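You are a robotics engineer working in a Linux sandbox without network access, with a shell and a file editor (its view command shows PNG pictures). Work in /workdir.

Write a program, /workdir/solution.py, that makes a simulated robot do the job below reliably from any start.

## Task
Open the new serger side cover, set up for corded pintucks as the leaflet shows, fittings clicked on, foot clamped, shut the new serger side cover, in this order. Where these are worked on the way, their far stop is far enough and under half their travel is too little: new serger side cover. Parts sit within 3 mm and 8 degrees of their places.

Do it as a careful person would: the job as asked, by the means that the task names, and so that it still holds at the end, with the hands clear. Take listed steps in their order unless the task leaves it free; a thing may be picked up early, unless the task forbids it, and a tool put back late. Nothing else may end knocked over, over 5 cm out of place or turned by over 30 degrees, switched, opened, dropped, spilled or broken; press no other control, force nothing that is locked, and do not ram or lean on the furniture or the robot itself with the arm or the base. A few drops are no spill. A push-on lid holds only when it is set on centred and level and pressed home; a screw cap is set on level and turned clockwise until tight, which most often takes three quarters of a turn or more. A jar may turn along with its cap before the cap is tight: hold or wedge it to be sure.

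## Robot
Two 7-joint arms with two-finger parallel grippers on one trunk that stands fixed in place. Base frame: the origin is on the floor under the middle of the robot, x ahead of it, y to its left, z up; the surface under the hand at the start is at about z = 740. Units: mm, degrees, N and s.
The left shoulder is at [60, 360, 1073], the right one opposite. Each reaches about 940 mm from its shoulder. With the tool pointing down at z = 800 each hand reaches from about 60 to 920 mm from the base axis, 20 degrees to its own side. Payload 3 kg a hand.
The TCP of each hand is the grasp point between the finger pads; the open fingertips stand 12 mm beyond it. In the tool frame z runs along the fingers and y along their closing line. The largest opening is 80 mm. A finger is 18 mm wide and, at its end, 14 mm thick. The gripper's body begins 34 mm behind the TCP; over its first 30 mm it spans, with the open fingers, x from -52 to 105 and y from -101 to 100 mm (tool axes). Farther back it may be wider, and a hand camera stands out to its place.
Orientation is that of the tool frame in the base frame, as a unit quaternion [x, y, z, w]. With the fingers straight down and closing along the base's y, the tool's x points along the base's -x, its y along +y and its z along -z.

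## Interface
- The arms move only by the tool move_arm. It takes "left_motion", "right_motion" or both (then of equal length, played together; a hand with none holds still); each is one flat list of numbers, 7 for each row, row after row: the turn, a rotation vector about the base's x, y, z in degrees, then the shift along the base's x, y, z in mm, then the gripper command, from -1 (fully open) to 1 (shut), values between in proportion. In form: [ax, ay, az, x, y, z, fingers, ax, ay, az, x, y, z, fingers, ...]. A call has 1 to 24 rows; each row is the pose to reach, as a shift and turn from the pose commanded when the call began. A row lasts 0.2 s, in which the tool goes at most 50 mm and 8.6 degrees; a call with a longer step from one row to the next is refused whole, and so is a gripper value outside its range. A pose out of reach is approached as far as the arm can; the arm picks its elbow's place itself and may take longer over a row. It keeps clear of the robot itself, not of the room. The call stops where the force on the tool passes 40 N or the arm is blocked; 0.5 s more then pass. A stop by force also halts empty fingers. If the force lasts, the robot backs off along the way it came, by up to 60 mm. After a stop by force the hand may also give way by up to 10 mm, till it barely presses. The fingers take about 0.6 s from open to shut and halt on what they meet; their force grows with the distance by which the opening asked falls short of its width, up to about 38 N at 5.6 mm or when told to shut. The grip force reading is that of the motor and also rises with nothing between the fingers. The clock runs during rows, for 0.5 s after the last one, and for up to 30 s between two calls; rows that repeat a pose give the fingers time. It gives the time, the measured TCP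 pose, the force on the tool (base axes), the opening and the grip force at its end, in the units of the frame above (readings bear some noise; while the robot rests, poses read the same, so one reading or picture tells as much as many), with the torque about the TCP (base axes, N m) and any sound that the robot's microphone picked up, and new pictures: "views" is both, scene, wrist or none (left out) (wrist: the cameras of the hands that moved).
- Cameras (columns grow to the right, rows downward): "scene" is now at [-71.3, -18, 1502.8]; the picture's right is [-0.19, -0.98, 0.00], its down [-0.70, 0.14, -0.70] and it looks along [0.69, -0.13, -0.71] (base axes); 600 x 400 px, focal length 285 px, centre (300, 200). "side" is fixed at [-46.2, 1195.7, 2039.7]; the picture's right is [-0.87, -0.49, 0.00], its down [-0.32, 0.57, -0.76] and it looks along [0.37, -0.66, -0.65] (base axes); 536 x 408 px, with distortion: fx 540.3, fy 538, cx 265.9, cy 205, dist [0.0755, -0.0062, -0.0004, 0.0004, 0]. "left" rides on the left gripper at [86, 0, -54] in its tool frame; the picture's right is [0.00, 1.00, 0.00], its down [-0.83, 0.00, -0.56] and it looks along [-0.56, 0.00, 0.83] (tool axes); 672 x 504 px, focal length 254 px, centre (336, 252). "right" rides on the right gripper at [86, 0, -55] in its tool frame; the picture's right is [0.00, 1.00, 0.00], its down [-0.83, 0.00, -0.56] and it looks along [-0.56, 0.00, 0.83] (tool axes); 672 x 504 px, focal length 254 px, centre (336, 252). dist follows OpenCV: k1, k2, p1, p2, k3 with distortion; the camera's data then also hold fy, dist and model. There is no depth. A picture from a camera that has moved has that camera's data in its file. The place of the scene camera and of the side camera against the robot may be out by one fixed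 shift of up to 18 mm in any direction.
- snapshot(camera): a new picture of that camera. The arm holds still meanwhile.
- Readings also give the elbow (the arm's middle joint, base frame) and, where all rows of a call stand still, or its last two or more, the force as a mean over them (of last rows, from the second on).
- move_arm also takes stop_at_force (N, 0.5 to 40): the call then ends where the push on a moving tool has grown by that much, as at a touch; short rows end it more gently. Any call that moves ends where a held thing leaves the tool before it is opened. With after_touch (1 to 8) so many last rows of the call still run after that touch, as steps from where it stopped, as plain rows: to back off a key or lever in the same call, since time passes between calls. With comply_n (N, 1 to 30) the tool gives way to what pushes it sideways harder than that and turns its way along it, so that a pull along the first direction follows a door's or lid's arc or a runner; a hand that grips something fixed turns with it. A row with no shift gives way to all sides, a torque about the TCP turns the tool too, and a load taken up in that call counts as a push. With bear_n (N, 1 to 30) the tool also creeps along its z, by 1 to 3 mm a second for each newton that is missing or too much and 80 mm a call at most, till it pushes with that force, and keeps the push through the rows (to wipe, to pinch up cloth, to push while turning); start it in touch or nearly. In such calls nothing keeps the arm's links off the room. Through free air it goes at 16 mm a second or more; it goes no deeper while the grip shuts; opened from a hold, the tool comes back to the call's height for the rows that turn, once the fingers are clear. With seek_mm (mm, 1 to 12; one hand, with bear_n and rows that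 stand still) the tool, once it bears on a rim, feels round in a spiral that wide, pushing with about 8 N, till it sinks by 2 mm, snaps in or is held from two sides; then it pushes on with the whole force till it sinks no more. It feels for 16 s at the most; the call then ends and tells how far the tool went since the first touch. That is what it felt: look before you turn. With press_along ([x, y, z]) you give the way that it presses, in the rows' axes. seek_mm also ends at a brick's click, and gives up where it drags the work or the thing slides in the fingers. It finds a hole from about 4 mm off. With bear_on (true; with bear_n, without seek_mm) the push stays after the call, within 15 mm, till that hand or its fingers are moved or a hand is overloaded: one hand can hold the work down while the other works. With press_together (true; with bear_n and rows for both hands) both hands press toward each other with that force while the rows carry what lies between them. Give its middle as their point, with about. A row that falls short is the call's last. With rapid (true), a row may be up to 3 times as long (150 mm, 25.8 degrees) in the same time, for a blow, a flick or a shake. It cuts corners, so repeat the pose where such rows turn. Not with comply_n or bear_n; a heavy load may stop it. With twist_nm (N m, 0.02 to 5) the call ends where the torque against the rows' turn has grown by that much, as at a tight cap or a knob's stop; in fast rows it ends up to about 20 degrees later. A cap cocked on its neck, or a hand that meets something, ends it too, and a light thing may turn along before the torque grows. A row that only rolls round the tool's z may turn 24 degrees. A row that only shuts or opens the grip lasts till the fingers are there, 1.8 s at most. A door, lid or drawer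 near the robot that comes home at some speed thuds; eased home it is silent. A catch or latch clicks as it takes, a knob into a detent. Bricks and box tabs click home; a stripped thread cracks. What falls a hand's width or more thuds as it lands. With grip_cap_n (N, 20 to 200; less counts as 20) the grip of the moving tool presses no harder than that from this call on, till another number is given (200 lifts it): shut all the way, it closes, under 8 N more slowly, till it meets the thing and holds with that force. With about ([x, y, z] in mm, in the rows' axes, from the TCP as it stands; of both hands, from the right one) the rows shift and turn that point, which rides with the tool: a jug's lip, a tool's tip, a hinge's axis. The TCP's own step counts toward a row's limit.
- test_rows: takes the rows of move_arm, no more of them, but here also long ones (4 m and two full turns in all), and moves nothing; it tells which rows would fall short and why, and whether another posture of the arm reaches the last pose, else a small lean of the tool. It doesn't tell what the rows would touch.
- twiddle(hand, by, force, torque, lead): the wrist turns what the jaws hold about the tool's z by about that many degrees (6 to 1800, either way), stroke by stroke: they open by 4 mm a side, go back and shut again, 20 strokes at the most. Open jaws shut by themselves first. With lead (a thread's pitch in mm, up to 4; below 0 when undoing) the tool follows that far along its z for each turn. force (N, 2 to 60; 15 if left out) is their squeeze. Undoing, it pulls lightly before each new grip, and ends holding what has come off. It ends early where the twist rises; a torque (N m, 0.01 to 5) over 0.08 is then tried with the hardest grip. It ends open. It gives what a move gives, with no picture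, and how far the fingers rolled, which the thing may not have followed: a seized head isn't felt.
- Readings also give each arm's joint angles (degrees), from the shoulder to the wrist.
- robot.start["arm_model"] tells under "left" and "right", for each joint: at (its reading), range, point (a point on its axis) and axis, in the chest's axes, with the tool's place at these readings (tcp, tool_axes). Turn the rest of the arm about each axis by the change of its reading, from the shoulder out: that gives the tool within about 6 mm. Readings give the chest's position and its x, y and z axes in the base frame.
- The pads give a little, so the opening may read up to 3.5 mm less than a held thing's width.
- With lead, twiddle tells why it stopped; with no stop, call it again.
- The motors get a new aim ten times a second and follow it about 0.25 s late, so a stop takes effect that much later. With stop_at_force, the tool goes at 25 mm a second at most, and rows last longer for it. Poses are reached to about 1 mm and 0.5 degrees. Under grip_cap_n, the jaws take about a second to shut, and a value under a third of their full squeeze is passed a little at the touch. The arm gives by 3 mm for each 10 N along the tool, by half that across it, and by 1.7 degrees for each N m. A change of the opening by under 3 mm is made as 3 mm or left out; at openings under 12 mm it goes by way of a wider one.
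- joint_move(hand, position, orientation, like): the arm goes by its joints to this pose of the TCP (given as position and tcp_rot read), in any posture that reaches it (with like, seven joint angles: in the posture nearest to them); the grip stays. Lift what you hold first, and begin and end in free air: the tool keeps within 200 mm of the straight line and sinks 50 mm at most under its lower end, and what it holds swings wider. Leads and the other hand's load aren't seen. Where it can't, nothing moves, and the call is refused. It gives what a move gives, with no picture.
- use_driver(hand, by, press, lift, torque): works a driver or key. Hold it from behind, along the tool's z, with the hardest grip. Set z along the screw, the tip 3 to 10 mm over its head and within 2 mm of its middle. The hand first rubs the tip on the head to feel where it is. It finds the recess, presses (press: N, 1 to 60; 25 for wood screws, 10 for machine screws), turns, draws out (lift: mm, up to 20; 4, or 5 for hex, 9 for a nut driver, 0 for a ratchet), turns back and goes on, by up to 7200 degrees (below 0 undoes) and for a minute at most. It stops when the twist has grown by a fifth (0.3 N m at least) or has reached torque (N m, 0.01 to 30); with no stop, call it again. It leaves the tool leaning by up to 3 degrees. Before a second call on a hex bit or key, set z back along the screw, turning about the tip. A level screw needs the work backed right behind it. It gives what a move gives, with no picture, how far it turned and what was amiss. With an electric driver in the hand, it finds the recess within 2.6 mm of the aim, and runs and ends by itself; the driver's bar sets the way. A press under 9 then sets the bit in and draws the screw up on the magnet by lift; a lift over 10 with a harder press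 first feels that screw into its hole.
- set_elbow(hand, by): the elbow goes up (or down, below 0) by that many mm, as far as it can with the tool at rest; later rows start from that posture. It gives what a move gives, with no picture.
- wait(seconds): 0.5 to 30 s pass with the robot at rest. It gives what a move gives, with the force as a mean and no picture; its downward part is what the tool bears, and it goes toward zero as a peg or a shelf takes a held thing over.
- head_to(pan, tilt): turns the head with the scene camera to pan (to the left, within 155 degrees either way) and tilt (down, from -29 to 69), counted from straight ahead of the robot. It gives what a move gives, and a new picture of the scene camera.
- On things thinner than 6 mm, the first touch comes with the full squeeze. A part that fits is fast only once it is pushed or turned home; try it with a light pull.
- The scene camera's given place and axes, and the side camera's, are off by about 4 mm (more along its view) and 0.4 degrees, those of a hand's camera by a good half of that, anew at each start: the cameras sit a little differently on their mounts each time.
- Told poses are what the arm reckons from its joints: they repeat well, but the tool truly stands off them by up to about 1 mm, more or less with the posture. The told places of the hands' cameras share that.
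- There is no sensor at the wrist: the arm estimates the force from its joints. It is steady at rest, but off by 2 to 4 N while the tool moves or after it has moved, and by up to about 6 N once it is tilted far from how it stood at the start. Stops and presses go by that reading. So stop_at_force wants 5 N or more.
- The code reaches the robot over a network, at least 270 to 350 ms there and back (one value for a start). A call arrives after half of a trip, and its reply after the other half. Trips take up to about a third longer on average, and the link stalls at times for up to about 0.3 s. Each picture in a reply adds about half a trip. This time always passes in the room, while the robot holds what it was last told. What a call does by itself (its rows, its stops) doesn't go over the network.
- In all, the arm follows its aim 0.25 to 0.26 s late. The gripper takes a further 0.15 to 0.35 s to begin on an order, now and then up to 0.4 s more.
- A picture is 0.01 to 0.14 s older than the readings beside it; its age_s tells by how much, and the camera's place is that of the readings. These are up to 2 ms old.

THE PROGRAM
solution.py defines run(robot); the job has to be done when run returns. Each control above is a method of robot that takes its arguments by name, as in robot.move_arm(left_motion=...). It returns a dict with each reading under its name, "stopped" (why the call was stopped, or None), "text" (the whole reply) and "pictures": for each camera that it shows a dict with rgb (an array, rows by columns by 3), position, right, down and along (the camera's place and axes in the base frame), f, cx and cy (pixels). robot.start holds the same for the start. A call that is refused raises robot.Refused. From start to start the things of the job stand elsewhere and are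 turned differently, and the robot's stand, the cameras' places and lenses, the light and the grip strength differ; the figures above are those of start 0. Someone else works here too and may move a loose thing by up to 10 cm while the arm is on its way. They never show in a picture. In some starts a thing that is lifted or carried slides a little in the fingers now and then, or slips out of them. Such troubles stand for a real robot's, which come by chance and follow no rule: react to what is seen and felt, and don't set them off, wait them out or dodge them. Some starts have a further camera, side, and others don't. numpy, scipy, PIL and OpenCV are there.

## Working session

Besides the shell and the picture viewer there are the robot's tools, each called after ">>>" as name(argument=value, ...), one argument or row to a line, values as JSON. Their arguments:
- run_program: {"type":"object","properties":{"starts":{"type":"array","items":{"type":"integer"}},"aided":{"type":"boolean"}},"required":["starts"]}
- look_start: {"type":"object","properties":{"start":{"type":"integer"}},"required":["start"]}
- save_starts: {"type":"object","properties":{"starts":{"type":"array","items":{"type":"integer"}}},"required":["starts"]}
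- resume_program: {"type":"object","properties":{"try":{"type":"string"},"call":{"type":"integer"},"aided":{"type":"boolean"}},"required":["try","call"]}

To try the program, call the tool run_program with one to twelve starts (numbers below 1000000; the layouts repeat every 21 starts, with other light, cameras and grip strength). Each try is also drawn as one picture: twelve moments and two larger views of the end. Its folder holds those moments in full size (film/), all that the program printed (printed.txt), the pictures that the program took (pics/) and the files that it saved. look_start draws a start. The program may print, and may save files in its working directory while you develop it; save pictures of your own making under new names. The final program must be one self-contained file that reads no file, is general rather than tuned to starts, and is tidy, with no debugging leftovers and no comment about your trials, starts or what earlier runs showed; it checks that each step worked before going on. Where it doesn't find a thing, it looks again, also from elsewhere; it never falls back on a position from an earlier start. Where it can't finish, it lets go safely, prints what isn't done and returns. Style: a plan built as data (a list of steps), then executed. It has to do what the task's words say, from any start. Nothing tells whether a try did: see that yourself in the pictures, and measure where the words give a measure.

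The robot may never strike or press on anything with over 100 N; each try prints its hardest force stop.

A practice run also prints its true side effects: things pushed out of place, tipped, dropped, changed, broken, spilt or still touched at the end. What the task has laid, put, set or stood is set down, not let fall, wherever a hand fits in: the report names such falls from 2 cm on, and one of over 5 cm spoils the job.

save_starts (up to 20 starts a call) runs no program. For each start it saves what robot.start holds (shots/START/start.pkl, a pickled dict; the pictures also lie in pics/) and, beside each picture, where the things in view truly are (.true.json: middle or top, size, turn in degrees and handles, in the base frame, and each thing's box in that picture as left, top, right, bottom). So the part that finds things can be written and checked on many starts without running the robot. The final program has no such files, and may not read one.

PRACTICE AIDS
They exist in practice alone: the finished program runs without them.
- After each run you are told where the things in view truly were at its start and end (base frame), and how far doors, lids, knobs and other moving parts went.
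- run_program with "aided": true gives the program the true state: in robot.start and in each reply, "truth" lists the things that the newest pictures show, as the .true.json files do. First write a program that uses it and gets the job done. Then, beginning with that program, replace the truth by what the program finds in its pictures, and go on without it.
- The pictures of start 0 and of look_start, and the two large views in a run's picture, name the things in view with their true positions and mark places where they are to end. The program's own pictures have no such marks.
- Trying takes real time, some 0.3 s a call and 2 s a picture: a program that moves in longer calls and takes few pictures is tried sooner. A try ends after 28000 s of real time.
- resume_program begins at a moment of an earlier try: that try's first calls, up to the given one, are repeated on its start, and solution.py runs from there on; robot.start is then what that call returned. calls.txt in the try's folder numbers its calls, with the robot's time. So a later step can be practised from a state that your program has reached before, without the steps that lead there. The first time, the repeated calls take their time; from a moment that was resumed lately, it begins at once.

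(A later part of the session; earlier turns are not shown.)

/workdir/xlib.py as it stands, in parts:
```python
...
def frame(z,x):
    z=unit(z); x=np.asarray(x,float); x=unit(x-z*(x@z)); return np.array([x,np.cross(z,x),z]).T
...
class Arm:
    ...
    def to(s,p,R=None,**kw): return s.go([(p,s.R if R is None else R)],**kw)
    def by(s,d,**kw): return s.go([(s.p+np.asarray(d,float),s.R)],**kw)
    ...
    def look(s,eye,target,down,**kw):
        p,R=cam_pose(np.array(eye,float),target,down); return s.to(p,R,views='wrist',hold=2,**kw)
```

>>> run_program(
  starts=[0],
  aided=true,
)

```text
start 0: the program ran to its end; ended at 20 s after 9 calls; force stops 0; side effects: none; picture: runs/003_start0/film.png
truly, at the start (base frame, mm): new serger side cover middle [479.0, 31.0, 809.0], turned to -0.0 degrees (shut 0.0, open 55.0); corded tuck foot middle [593.0, 250.0, 764.0], turned -81.0 degrees; cone holder middle [605.0, -250.0, 762.0], turned -110.0 degrees; serger cone middle [760.0, -444.0, 796.0], turned -95.0 degrees; cone holder middle [587.0, -406.0, 762.0], turned -95.0 degrees; serger cone middle [675.0, -543.0, 796.0], turned -88.0 degrees; cone holder middle [547.0, -521.0, 762.0], turned -95.0 degrees; serger cone middle [663.0, -399.0, 796.0], turned -106.0 degrees; cord reel middle [394.0, -301.0, 758.0], turned -106.0 degrees; pintuck guide middle [605.0, 200.0, 763.0], turned -81.0 degrees; reel cap middle [512.0, -310.0, 746.0], turned -103.0 degrees; thread bar middle [830.0, -279.0, 840.0], turned -177.0 degrees; new serger stitch length dial middle [622.0, -233.0, 962.0], turned to 90.0 degrees (shut 0.0, open 180.0); new serger hem selector middle [571.0, -182.0, 964.0], slid to -0.0 (shut 0.0, open 14.0); new serger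 presser foot lever middle [491.0, 98.0, 912.0], turned to 0.0 degrees (shut 0.0, open 50.0); new serger speed slider middle [526.0, -50.0, 959.0], slid to 0.0 (shut 0.0, open 20.0)
truly, at the end (base frame, mm): new serger side cover middle [479.0, 31.0, 809.0], turned to -0.0 degrees (shut 0.0, open 55.0); corded tuck foot middle [593.0, 250.0, 764.0], turned -81.0 degrees; cone holder middle [605.0, -250.0, 762.0], turned -110.0 degrees; serger cone middle [760.0, -444.0, 796.0], turned -95.0 degrees; cone holder middle [587.0, -406.0, 762.0], turned -95.0 degrees; serger cone middle [675.0, -543.0, 796.0], turned -88.0 degrees; cone holder middle [547.0, -521.0, 762.0], turned -95.0 degrees; serger cone middle [663.0, -399.0, 796.0], turned -106.0 degrees; cord reel middle [394.0, -301.0, 758.0], turned -106.0 degrees; pintuck guide middle [605.0, 200.0, 763.0], turned -81.0 degrees; reel cap middle [512.0, -310.0, 746.0], turned -103.0 degrees; thread bar middle [830.0, -279.0, 840.0], turned -177.0 degrees; leaflet middle [845.0, 256.0, 873.0], turned -94.0 degrees; attachment rest middle [596.0, 222.0, 750.0], turned -81.0 degrees; new serger stitch length dial middle [622.0, -233.0, 962.0], turned to 90.0 degrees (shut 0.0, open 180.0); new serger hem selector middle [571.0, -182.0, 964.0], slid to -0.0 (shut 0.0, open 14.0)
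truly, parts that move: new serger side cover turns from 0 (shut) to 55 (open) degrees: -0 at the start, -0 to -0 on the way, -0 at the end; new serger stitch length dial turns from 0 (shut) to 180 (open) degrees: 90 at the start, 90 to 90 on the way, 90 at the end; new serger hem selector slides from 0 (shut) to 14 (open) mm: -0 at the start, -0 to -0 on the way, -0 at the end; new serger presser foot lever turns from 0 (shut) to 50 (open) degrees: 0 at the start, 0 to 0 on the way, 0 at the end; new serger speed slider slides from 0 (shut) to 20 (open) mm: 0 at the start, 0 to 0 on the way, 0 at the end; new serger presser bar slides from 0 (shut) to 7 (open) mm: 0 at the start, 0 to 0 on the way, 0 at the end
0.1, 0.1]
left_mean force: [0.59, 0.19, 0.19]
left_moment: [0.14, -0.17, 0.06]
left_finger_gap: 80.2
left_grip_force: 0.1
left_joint angles: [-5.0, 33.8, 3.6, 102.2, -2.9, 21.8, 0.1]
left_elbow: [303.9, 375.9, 1290.0]
right_position: [549.2, -337.7, 1184.0]
right_tcp_rot: [0.0, 1.0, -0.002, -0.001]
right_contact_force: [-1.3, 0.4, 0.7]
right_mean force: [-1.46, 0.36, 0.35]
right_moment: [-0.19, -0.05, -0.16]
right_finger_gap: 80.2
right_grip_force: 0.1
right_joint angles: [2.7, -13.0, -0.1, 116.4, -0.2, 76.7, 2.7]
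right_elbow: [69.1, -360.1, 1399.0]
left joints allow a turn about the tool's z of: [240.0, -150.0]
chest position: [0.1, 0.2, 1073.1]
chest axes: [[1.0, 0.0001, 0.0], [-0.0001, 1.0, 0.0], [0.0, 0.0, 1.0]]
head pan, tilt: [-11.0, 45.4]
time: 17.4
left_position: [756.6, 379.9, 863.5]
left_tcp_rot: [0.0, 0.981, 0.0, 0.193]
left_contact_force: [0.8, -0.2, -1.2]
left_mean force: [0.82, 0.05, -1.17]
left_moment: [0.13, -0.16, 0.09]
left_finger_gap: 80.2
left_grip_force: 0.1
left_joint angles: [-4.9, 34.5, 3.1, 110.1, -3.2, 13.1, 0.3]
left_elbow: [305.9, 376.9, 1287.0]
right_position: [549.2, -337.6, 1184.0]
right_tcp_rot: [0.0, 1.0, -0.002, -0.001]
right_contact_force: [-1.3, 0.3, 0.1]
right_mean force: [-1.32, 0.18, 0.22]
right_moment: [-0.13, -0.08, -0.13]
right_finger_gap: 80.2
right_grip_force: 0.0
right_joint angles: [2.7, -13.0, -0.1, 116.4, -0.2, 76.7, 2.7]
right_elbow: [69.1, -360.1, 1399.0]
left joints allow a turn about the tool's z of: [250.0, -160.0]
chest position: [0.1, 0.1, 1073.1]
chest axes: [[1.0, 0.0, 0.0], [0.0, 1.0, 0.0], [0.0, 0.0, 1.0]]
head pan, tilt: [-11.0, 45.4]
time: 19.5
left_position: [756.8, 260.2, 863.5]
left_tcp_rot: [0.0, 0.981, 0.0, 0.193]
left_contact_force: [1.4, 0.4, -0.6]
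left_mean force: [0.86, -0.08, -0.6]
left_moment: [-0.11, -0.12, -0.05]
left_finger_gap: 80.2
left_grip_force: 0.0
left_joint angles: [11.0, 35.5, -3.2, 108.1, -5.9, 14.4, 14.2]
left_elbow: [307.0, 317.0, 1282.2]
right_position: [549.1, -337.8, 1184.0]
right_tcp_rot: [0.0, 1.0, -0.002, -0.001]
right_contact_force: [-1.0, -0.6, -0.8]
right_mean force: [-1.17, -0.19, -0.64]
right_moment: [-0.01, -0.09, -0.09]
right_finger_gap: 80.2
right_grip_force: 0.0
right_joint angles: [2.7, -13.0, -0.1, 116.4, -0.2, 76.7, 2.7]
right_elbow: [69.1, -360.1, 1399.0]
left joints allow a turn about the tool's z of: [260.0, -150.0]
chest position: [0.1, 0.1, 1073.1]
chest axes: [[1.0, -0.0001, 0.0], [0.0001, 1.0, 0.0], [0.0, 0.0, 1.0]]
head pan, tilt: [-11.0, 45.4]
```

```bash
cd /workdir; ls runs/003_start0 runs/003_start0/*/; cat runs/003_start0/calls.txt | cut -c1-200; python3 -c "
from PIL import Image
import glob
fs=sorted(glob.glob('runs/003_start0/pics/*_left.png'))
print(fs)
Image.open(fs[1] if '000' in fs[0].split('/')[-1] else fs[0]).rotate(180).resize((1344,1008),Image.LANCZOS).save('v/a.png')
"
```

```text
runs/003_start0:
calls.txt
film
film.png
pics
printed.txt
solution.py

runs/003_start0/film/:
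00_0s.png
01_0s.png
02_7s.png
03_7s.png
04_7s.png
05_14s.png
06_14s.png
07_19s.png
08_19s.png
09_19s.png
10_20s.png
11_20s.png

runs/003_start0/pics/:
000_left.json
000_left.png
000_right.json
000_right.png
000_scene.json
000_scene.png
000_side.json
000_side.png
001_left.json
001_left.png
002_left.json
002_left.png
003_left.json
003_left.png
005_left.json
005_left.png
006_left.json
006_left.png
007_left.json
007_left.png
009_left.json
009_left.png
010_left.json
010_left.png
011_left.json
011_left.png
1 2.5 s move_arm
2 5.0 s move_arm
3 7.1 s move_arm
4 9.2 s move_arm
5 11.4 s move_arm
6 13.5 s move_arm
7 15.6 s move_arm
8 17.4 s move_arm
9 19.5 s move_arm
['runs/003_start0/pics/000_left.png', 'runs/003_start0/pics/001_left.png', 'runs/003_start0/pics/002_left.png', 'runs/003_start0/pics/003_left.png', 'runs/003_start0/pics/005_left.png', 'runs/003_start0/pics/006_left.png', 'runs/003_start0/pics/007_left.png', 'runs/003_start0/pics/009_left.png', 'runs/003_start0/pics/010_left.png', 'runs/003_start0/pics/011_left.png']
```

View /workdir/v/a.png

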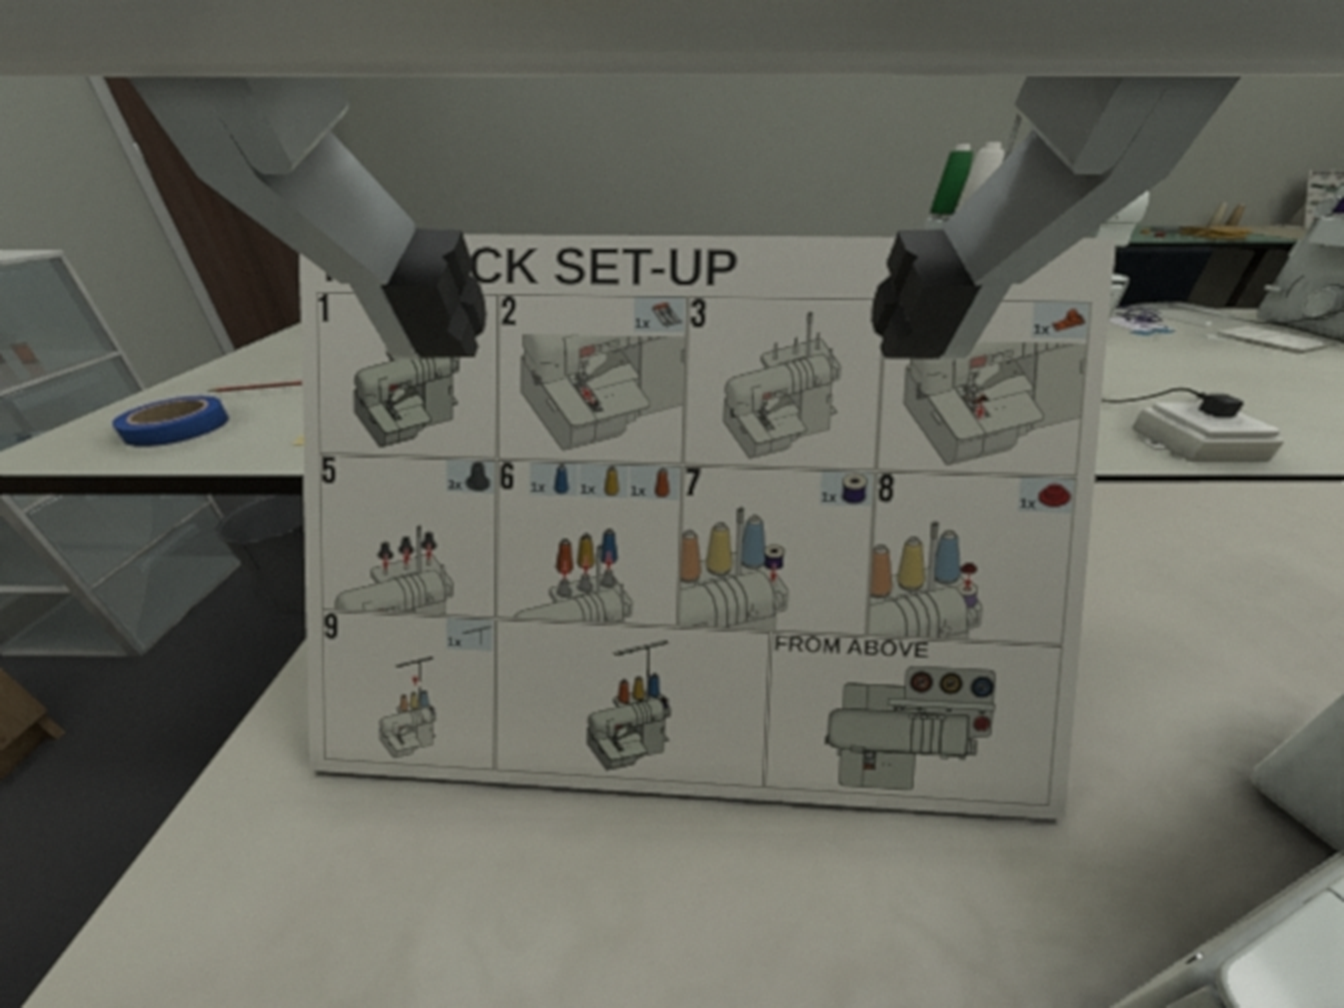

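```bash
cd /workdir; python3 -c "
from PIL import Image
d='runs/003_start0/pics/'
W=Image.new('RGB',(1500,1200))
def c(n,box,s): 
    im=Image.open(d+n+'_left.png').rotate(180).crop(box); return im.resize((int(im.width*s),int(im.height*s)),Image.LANCZOS)
W.paste(c('002',(150,130,650,340),3),(0,0))
W.paste(c('003',(180,140,680,330),3),(0,630))
W.save('v/a.png')
W=Image.new('RGB',(1500,1200))
W.paste(c('007',(150,130,650,430),3),(0,0))
W=W.crop((0,0,1500,900))
W.save('v/b.png')
"
```

```text
(no output)
```

View /workdir/v/a.png

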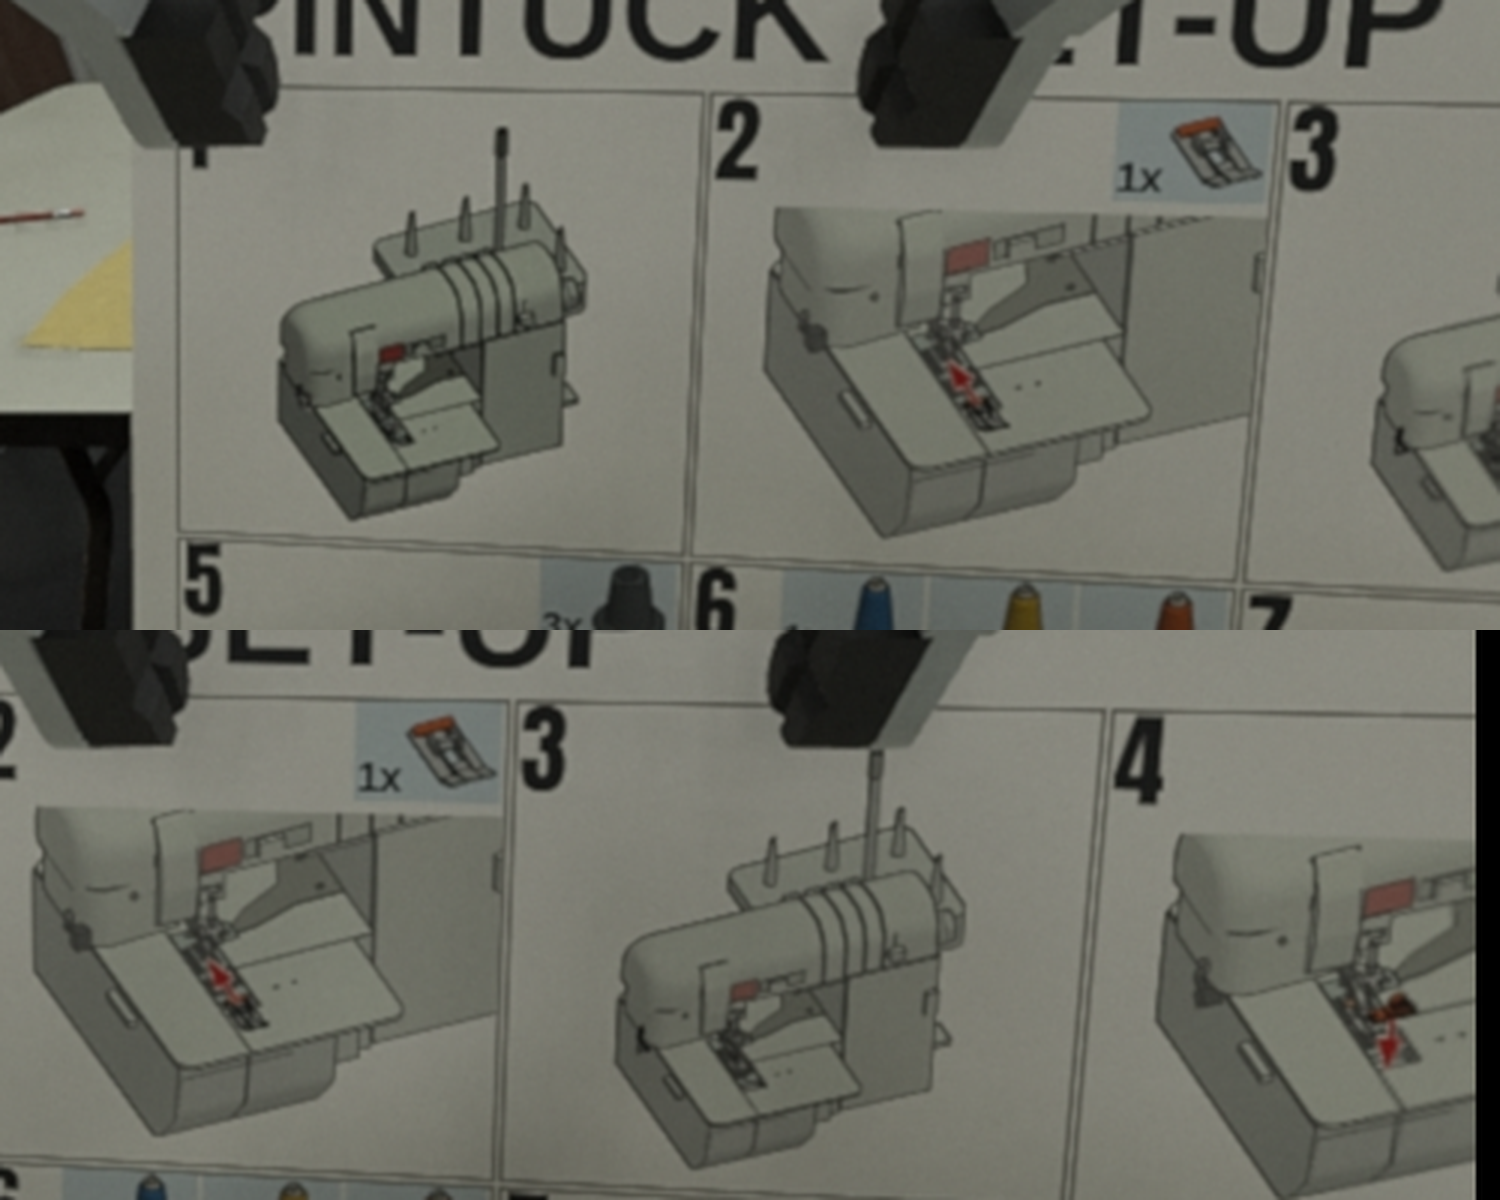

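View /workdir/v/b.png

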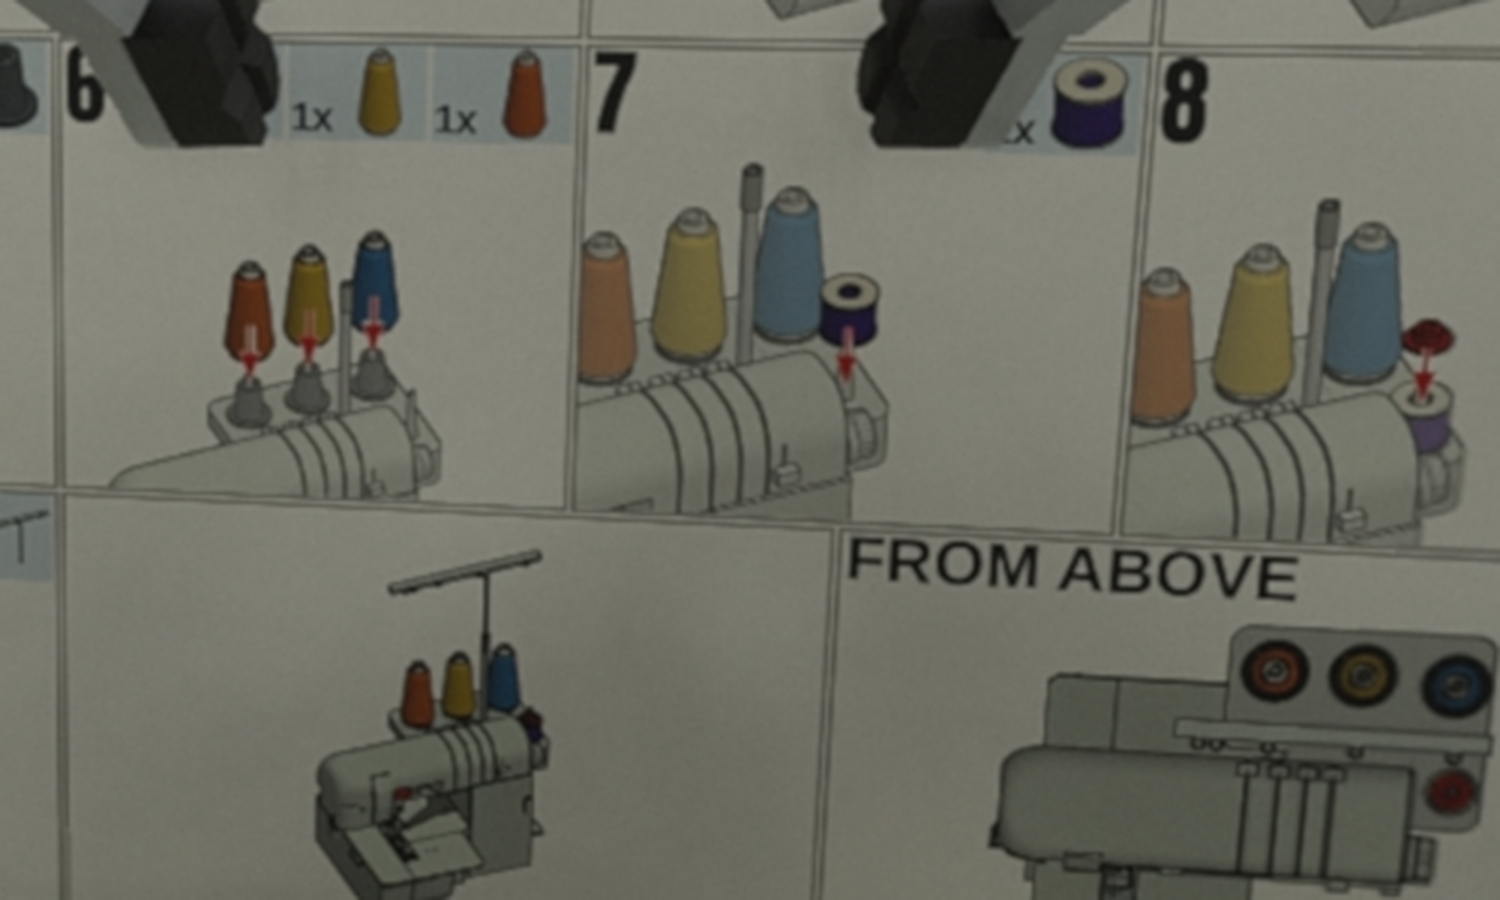

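```bash
cd /workdir; python3 -c "
from PIL import Image
d='runs/003_start0/pics/'
W=Image.new('RGB',(1500,1100))
def c(n,box,s): 
    im=Image.open(d+n+'_left.png').rotate(180).crop(box); return im.resize((int(im.width*s),int(im.height*s)),Image.LANCZOS)
W.paste(c('005',(320,150,500,310),4),(0,0))
W.paste(c('011',(400,190,650,340),3),(740,0))
W.paste(c('010',(190,180,400,330),3),(0,645))
W.paste(c('009',(200,170,400,320),3),(740,500))
W.save('v/a.png')
"
```

```text
(no output)
```

View /workdir/v/a.png

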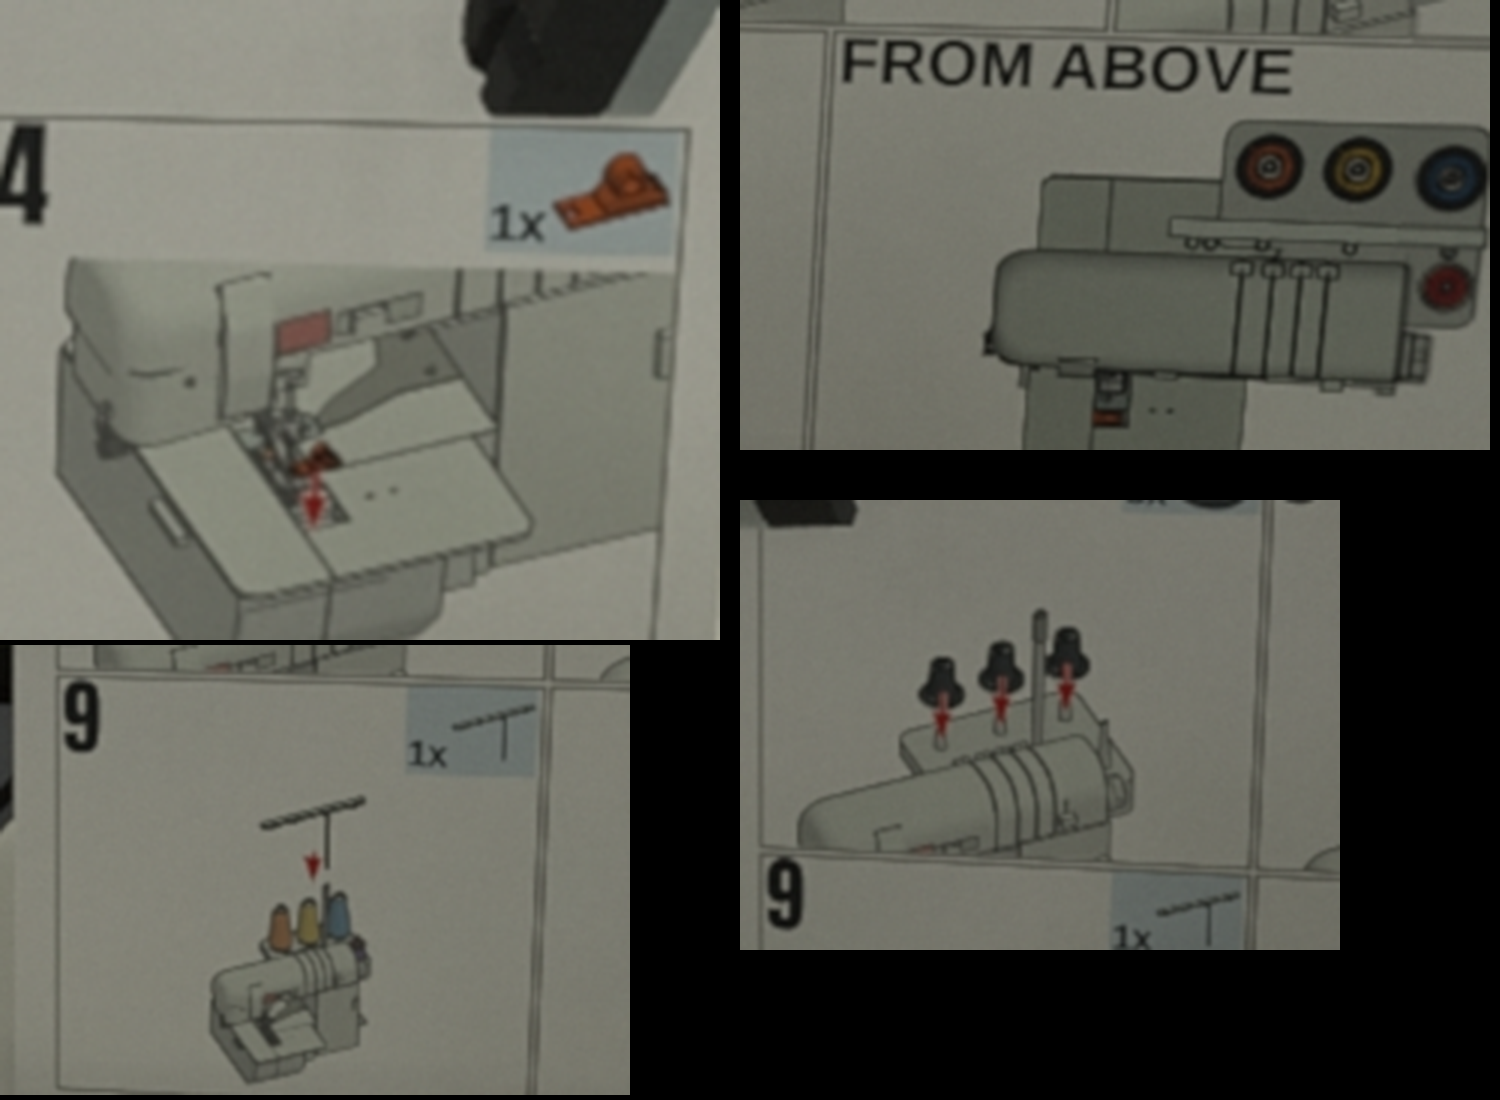

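View /workdir/runs/003_start0/film.png

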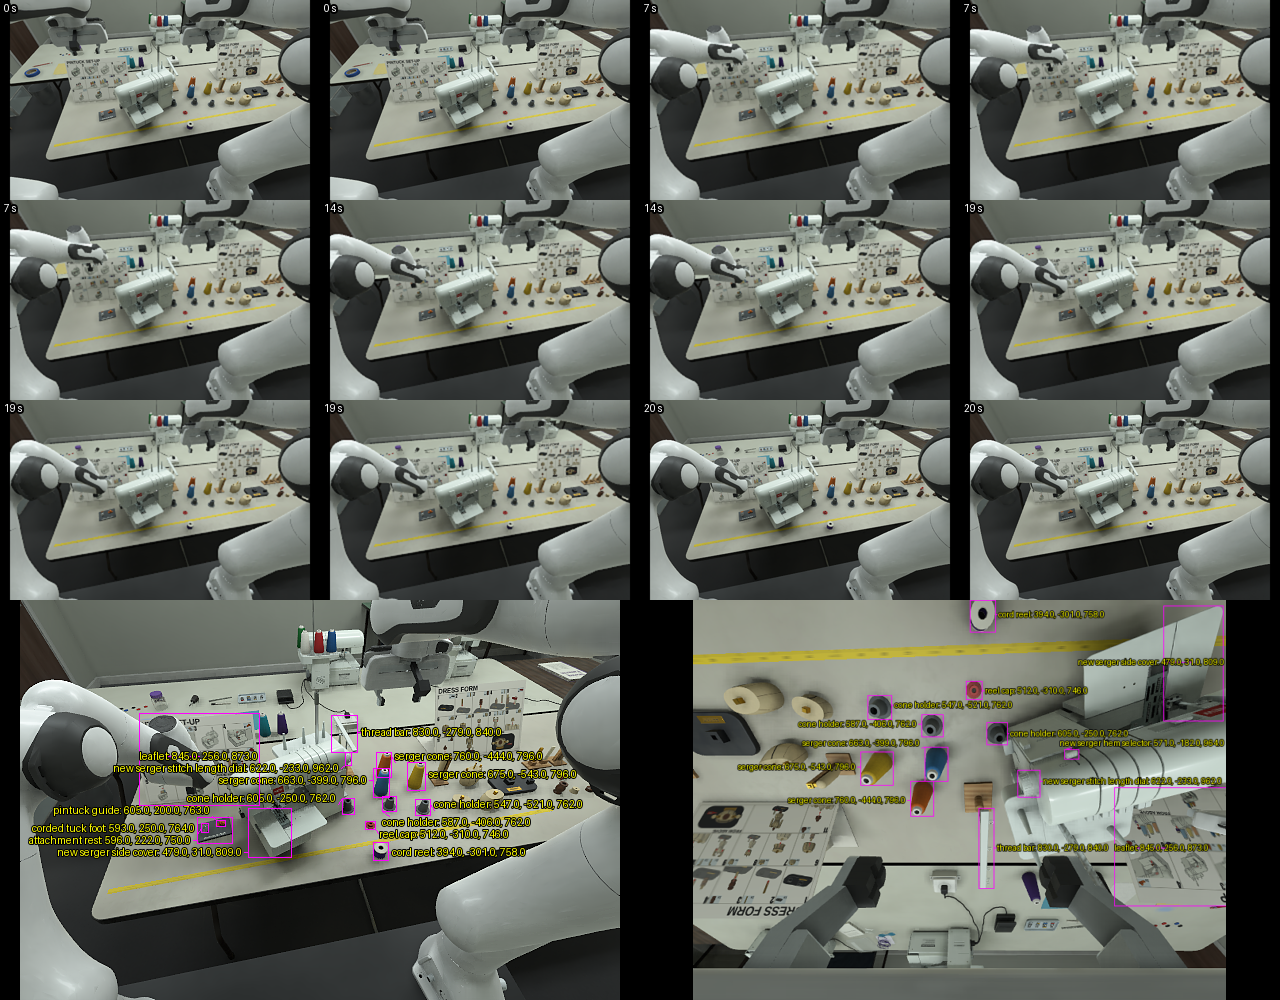

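```bash
cd /workdir; cat >> xlib.py <<'E'
YAW=np.radians(20)
U=np.array([np.cos(YAW),np.sin(YAW),0]);V=np.array([-np.sin(YAW),np.cos(YAW),0]);Z=np.array([0,0,1.])
MR=np.array([U,V,Z]).T
def truth(r,name): return [t for t in r['truth'] if t['name']==name] if isinstance(r['truth'],list) else [t for t in r['truth']['things'] if t['name']==name]
E
cat > e2.py <<'E'
def run(robot):
    L=Arm(robot,'left');Rr=Arm(robot,'right')
    O=np.array([518,70,0.])
    M=lambda u,v,z:O+U*u+V*v+Z*z
    def lk(A,e,t,d):
        r=A.look(M(*e),M(*t),MR@np.array(d,float));print(e,np.round(A.mp),A.q)
    lk(L,(-150,60,1200),(0,-20,850),(1,0,0))
    lk(L,(-60,200,1050),(0,20,870),(0,0,1))
    lk(L,(-40,190,940),(0,30,880),(0,0,1))
    lk(L,(-150,120,960),(-30,20,870),(0,0,1))
    lk(L,(-220,0,1020),(-40,-70,860),(0,0,1))
    lk(L,(-190,-70,980),(-40,-70,850),(0,0,1))
    lk(L,(-170,-70,900),(-20,-70,860),(0,0,1))
    lk(L,(-150,-70,1000),(-80,-70,850),(0,0,1))
    lk(L,(-180,-150,950),(-30,-70,860),(0,0,1))
    L.by([-50,0,200]);L.to([500,300,1100],frame([0,0,-1],[-1,0,0]))
    L.look([560,225,920],[598,225,760],[1,0,0])
    L.look([500,225,850],[598,225,760],[1,0,0])
    L.look([580,330,850],[598,225,760],[0,0,1])
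    L.to([500,300,1150],frame([0,0,-1],[-1,0,0]))
    lk(Rr,(0,-250,1300),(100,-250,900),(1,0,0))
    lk(Rr,(-80,-250,1200),(100,-250,950),(1,0,0))
    lk(Rr,(-60,-430,1150),(80,-280,950),(0,0,1))
    lk(Rr,(60,-500,1100),(80,-280,950),(0,0,1))
    Rr.to([550,-400,1100],frame([0,0,-1],[-1,0,0]))
    Rr.look([600,-400,1000],[780,-280,850],[0,0,1])
    Rr.look([530,-460,970],[660,-440,800],[0,0,1])
    Rr.look([440,-400,900],[560,-380,760],[0,0,1])
    Rr.look([420,-330,900],[450,-310,750],[1,0,0])
E
cat xlib.py e2.py > solution.py
cat > runinfo.sh <<'E'
#!/bin/bash
ls -d runs/* | tail -1
E
```

```text
(no output)
```

>>> run_program(
  starts=[0],
)

```text
start 0: the program ran to its end; ended at 63 s after 24 calls; force stops 1, the hardest at 45 N; side effects: none; picture: runs/004_start0/film.png
truly, at the start (base frame, mm): new serger side cover middle [479.0, 31.0, 809.0], turned to -0.0 degrees (shut 0.0, open 55.0); corded tuck foot middle [593.0, 250.0, 764.0], turned -81.0 degrees; cone holder middle [605.0, -250.0, 762.0], turned -110.0 degrees; serger cone middle [760.0, -444.0, 796.0], turned -95.0 degrees; cone holder middle [587.0, -406.0, 762.0], turned -95.0 degrees; serger cone middle [675.0, -543.0, 796.0], turned -88.0 degrees; cone holder middle [547.0, -521.0, 762.0], turned -95.0 degrees; serger cone middle [663.0, -399.0, 796.0], turned -106.0 degrees; cord reel middle [394.0, -301.0, 758.0], turned -106.0 degrees; pintuck guide middle [605.0, 200.0, 763.0], turned -81.0 degrees; reel cap middle [512.0, -310.0, 746.0], turned -103.0 degrees; thread bar middle [830.0, -279.0, 840.0], turned -177.0 degrees; new serger stitch length dial middle [622.0, -233.0, 962.0], turned to 90.0 degrees (shut 0.0, open 180.0); new serger hem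 selector middle [571.0, -182.0, 964.0], slid to -0.0 (shut 0.0, open 14.0); new serger presser foot lever middle [491.0, 98.0, 912.0], turned to 0.0 degrees (shut 0.0, open 50.0); new serger speed slider middle [526.0, -50.0, 959.0], slid to 0.0 (shut 0.0, open 20.0)
truly, at the end (base frame, mm): new serger side cover middle [479.0, 31.0, 809.0], turned to -0.0 degrees (shut 0.0, open 55.0); corded tuck foot middle [593.0, 250.0, 764.0], turned -81.0 degrees; cone holder middle [605.0, -250.0, 762.0], turned -110.0 degrees; cone holder middle [587.0, -406.0, 762.0], turned -95.0 degrees; serger cone middle [675.0, -543.0, 796.0], turned -88.0 degrees; cone holder middle [547.0, -521.0, 762.0], turned -95.0 degrees; serger cone middle [663.0, -399.0, 796.0], turned -106.0 degrees; cord reel middle [394.0, -301.0, 758.0], turned -106.0 degrees; pintuck guide middle [605.0, 200.0, 763.0], turned -81.0 degrees; reel cap middle [512.0, -310.0, 746.0], turned -103.0 degrees; thread bar middle [830.0, -279.0, 840.0], turned -177.0 degrees; tape measure middle [440.0, -240.0, 740.0], its own corners [[468.0, -990.0, 740.0], [428.0, 510.0, 740.0], [412.0, 510.0, 740.0], [452.0, -990.0, 740.0]], 100% lying open; new serger threading door middle [574.0, -181.0, 850.0], turned to -0.0 degrees (shut 0.0, open 85.0); new serger stitch length dial middle [622.0, -233.0, 962.0], turned to 90.0 degrees (shut 0.0, open 180.0); new serger looper cover middle [482.0, -58.0, 810.0], turned to 0.0 degrees (shut 0.0, open 80.0); new serger presser foot lever middle [491.0, 98.0, 912.0], turned to 0.0 degrees (shut 0.0, open 50.0)
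truly, parts that move: new serger side cover turns from 0 (shut) to 55 (open) degrees: -0 at the start, -0 to -0 on the way, -0 at the end; new serger stitch length dial turns from 0 (shut) to 180 (open) degrees: 90 at the start, 90 to 90 on the way, 90 at the end; new serger hem selector slides from 0 (shut) to 14 (open) mm: -0 at the start, -0 to -0 on the way, -0 at the end; new serger presser foot lever turns from 0 (shut) to 50 (open) degrees: 0 at the start, 0 to 0 on the way, 0 at the end; new serger speed slider slides from 0 (shut) to 20 (open) mm: 0 at the start, 0 to 0 on the way, 0 at the end; new serger presser bar slides from 0 (shut) to 7 (open) mm: 0 at the start, 0 to 0 on the way, 0 at the end; new serger needle bar slides from 0 (shut) to 14 (open) mm: -0 at the start, -0 to -0 on the way, -0 at the end; new serger foot release button slides from 0 (shut) to 3 (open) mm: -0 at the start, -0 to -0 on the way, -0 at the end
(-150, 60, 1200) [ 431.   86. 1132.] [17.9, -19.2, 11.2, 130.9, 22.6, 67.5, 38.6]
(-60, 200, 1050) [ 452.  163. 1015.] [23.3, -19.2, 2.4, 151.5, 10.0, 37.0, -33.1]
(-40, 190, 940) [472. 150. 946.] [60.1, -7.5, -28.5, 152.2, 81.8, 10.8, -103.9]
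(-150, 120, 960) [432.  97. 949.] [-9.1, -12.7, 48.6, 160.2, 5.9, 4.0, 15.5]
(-220, 0, 1020) [409.  -8. 992.] [-20.6, -14.1, 69.6, 140.9, 2.2, 33.1, 46.7]
(-190, -70, 980) [455. -28. 949.] [-66.8, -20.5, 113.3, 129.7, 8.3, 36.7, 62.3]
(-170, -70, 900) [477. -20. 915.] [-58.2, -44.0, 108.4, 134.3, 3.8, 20.0, 76.6]
STOP stopped in row 9 (left hand): the force on the tool passed its limit at 45 N (the readings are from after the stop); the commanded pose is now the measured one
(-150, -70, 1000) [463. -29. 938.] [-90.0, -18.9, 131.3, 122.1, 25.1, 49.5, 46.0]
(-180, -150, 950) [468. -56. 941.] [-69.2, -36.5, 116.1, 116.2, 7.3, 50.8, 94.1]
off by [-5.7 -8.  -1.9] [16.3, 42.7, 8.1, 30.3, -5.3, 126.6, 1.6]
(0, -250, 1300) [ 656. -152. 1217.] [16.3, 42.7, 8.1, 30.3, -5.3, 126.6, 1.6]
off by [-5.5 -8.1 -2.3] [10.1, 1.3, 9.1, 106.4, -0.2, 69.9, -0.1]
(-80, -250, 1200) [ 605. -170. 1146.] [10.1, 1.3, 9.1, 106.4, -0.2, 69.9, -0.1]
off by [-5.  -7.6 -2.5] [2.8, 2.2, 2.6, 111.6, 12.4, 61.2, -66.5]
(-60, -430, 1150) [ 641. -275. 1111.] [2.8, 2.2, 2.6, 111.6, 12.4, 61.2, -66.5]
off by [-5.6 -8.  -2.8] [-3.5, 22.9, 4.3, 86.8, 20.5, 77.2, -109.3]
(60, -500, 1100) [ 714. -291. 1078.] [-3.5, 22.9, 4.3, 86.8, 20.5, 77.2, -109.3]
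off by [-5.5 -7.8 -2. ] [-5.4, -12.1, -0.2, 128.4, 0.0, 62.7, -4.6]
off by [-5.3 -7.6 -2.8] [-3.0, 11.9, 2.8, 123.4, 24.9, 28.8, -53.7]
off by [-5.7 -7.5 -2.4] [-0.7, 12.9, -9.1, 127.8, 5.9, 35.5, -22.1]
off by [-5.6 -7.8 -2. ] [2.1, 9.1, -5.1, 148.7, 10.3, 15.0, -21.4]
off by [-5.4 -7.5 -2. ] [8.3, 17.1, -5.7, 137.7, 12.9, 48.0, -9.0]
```

```bash
cd /workdir; cat > mont.py <<'E'
import sys,glob
from PIL import Image, ImageDraw
def mont(files,out,cols=2,scale=1.0,rot=True,box=None):
    ims=[]
    for f in files:
        im=Image.open(f).convert('RGB')
        if rot and ('left' in f or 'right' in f): im=im.rotate(180)
        if box: im=im.crop(box)
        if scale!=1: im=im.resize((int(im.width*scale),int(im.height*scale)),Image.LANCZOS)
        ImageDraw.Draw(im).text((3,3),f.split('/')[-1][:-4],fill=(255,255,0)); ims.append(im)
    w=max(i.width for i in ims);h=max(i.height for i in ims)
    W=Image.new('RGB',(w*cols,h*((len(ims)+cols-1)//cols)))
    for i,im in enumerate(ims): W.paste(im,((i%cols)*w,(i//cols)*h))
    W.save(out)
E
ls runs/004_start0/pics/*.png | xargs -n1 basename | tr '\n' ' '; python3 -c "
from mont import *
fs=[f for f in sorted(glob.glob('runs/004_start0/pics/*_left.png')) if '000' not in f.split('/')[-1]]
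mont(fs[:6],'v/a.png',3,box=(0,40,672,504));mont(fs[6:12],'v/b.png',3,box=(0,40,672,504))
"
```

```text
000_left.png 000_right.png 000_scene.png 000_side.png 001_left.png 002_left.png 004_left.png 005_left.png 006_left.png 008_left.png 009_left.png 010_left.png 012_left.png 016_left.png 017_left.png 019_left.png 022_right.png 023_right.png 024_right.png 026_right.png 029_right.png 030_right.png 031_right.png 033_right.png 
```

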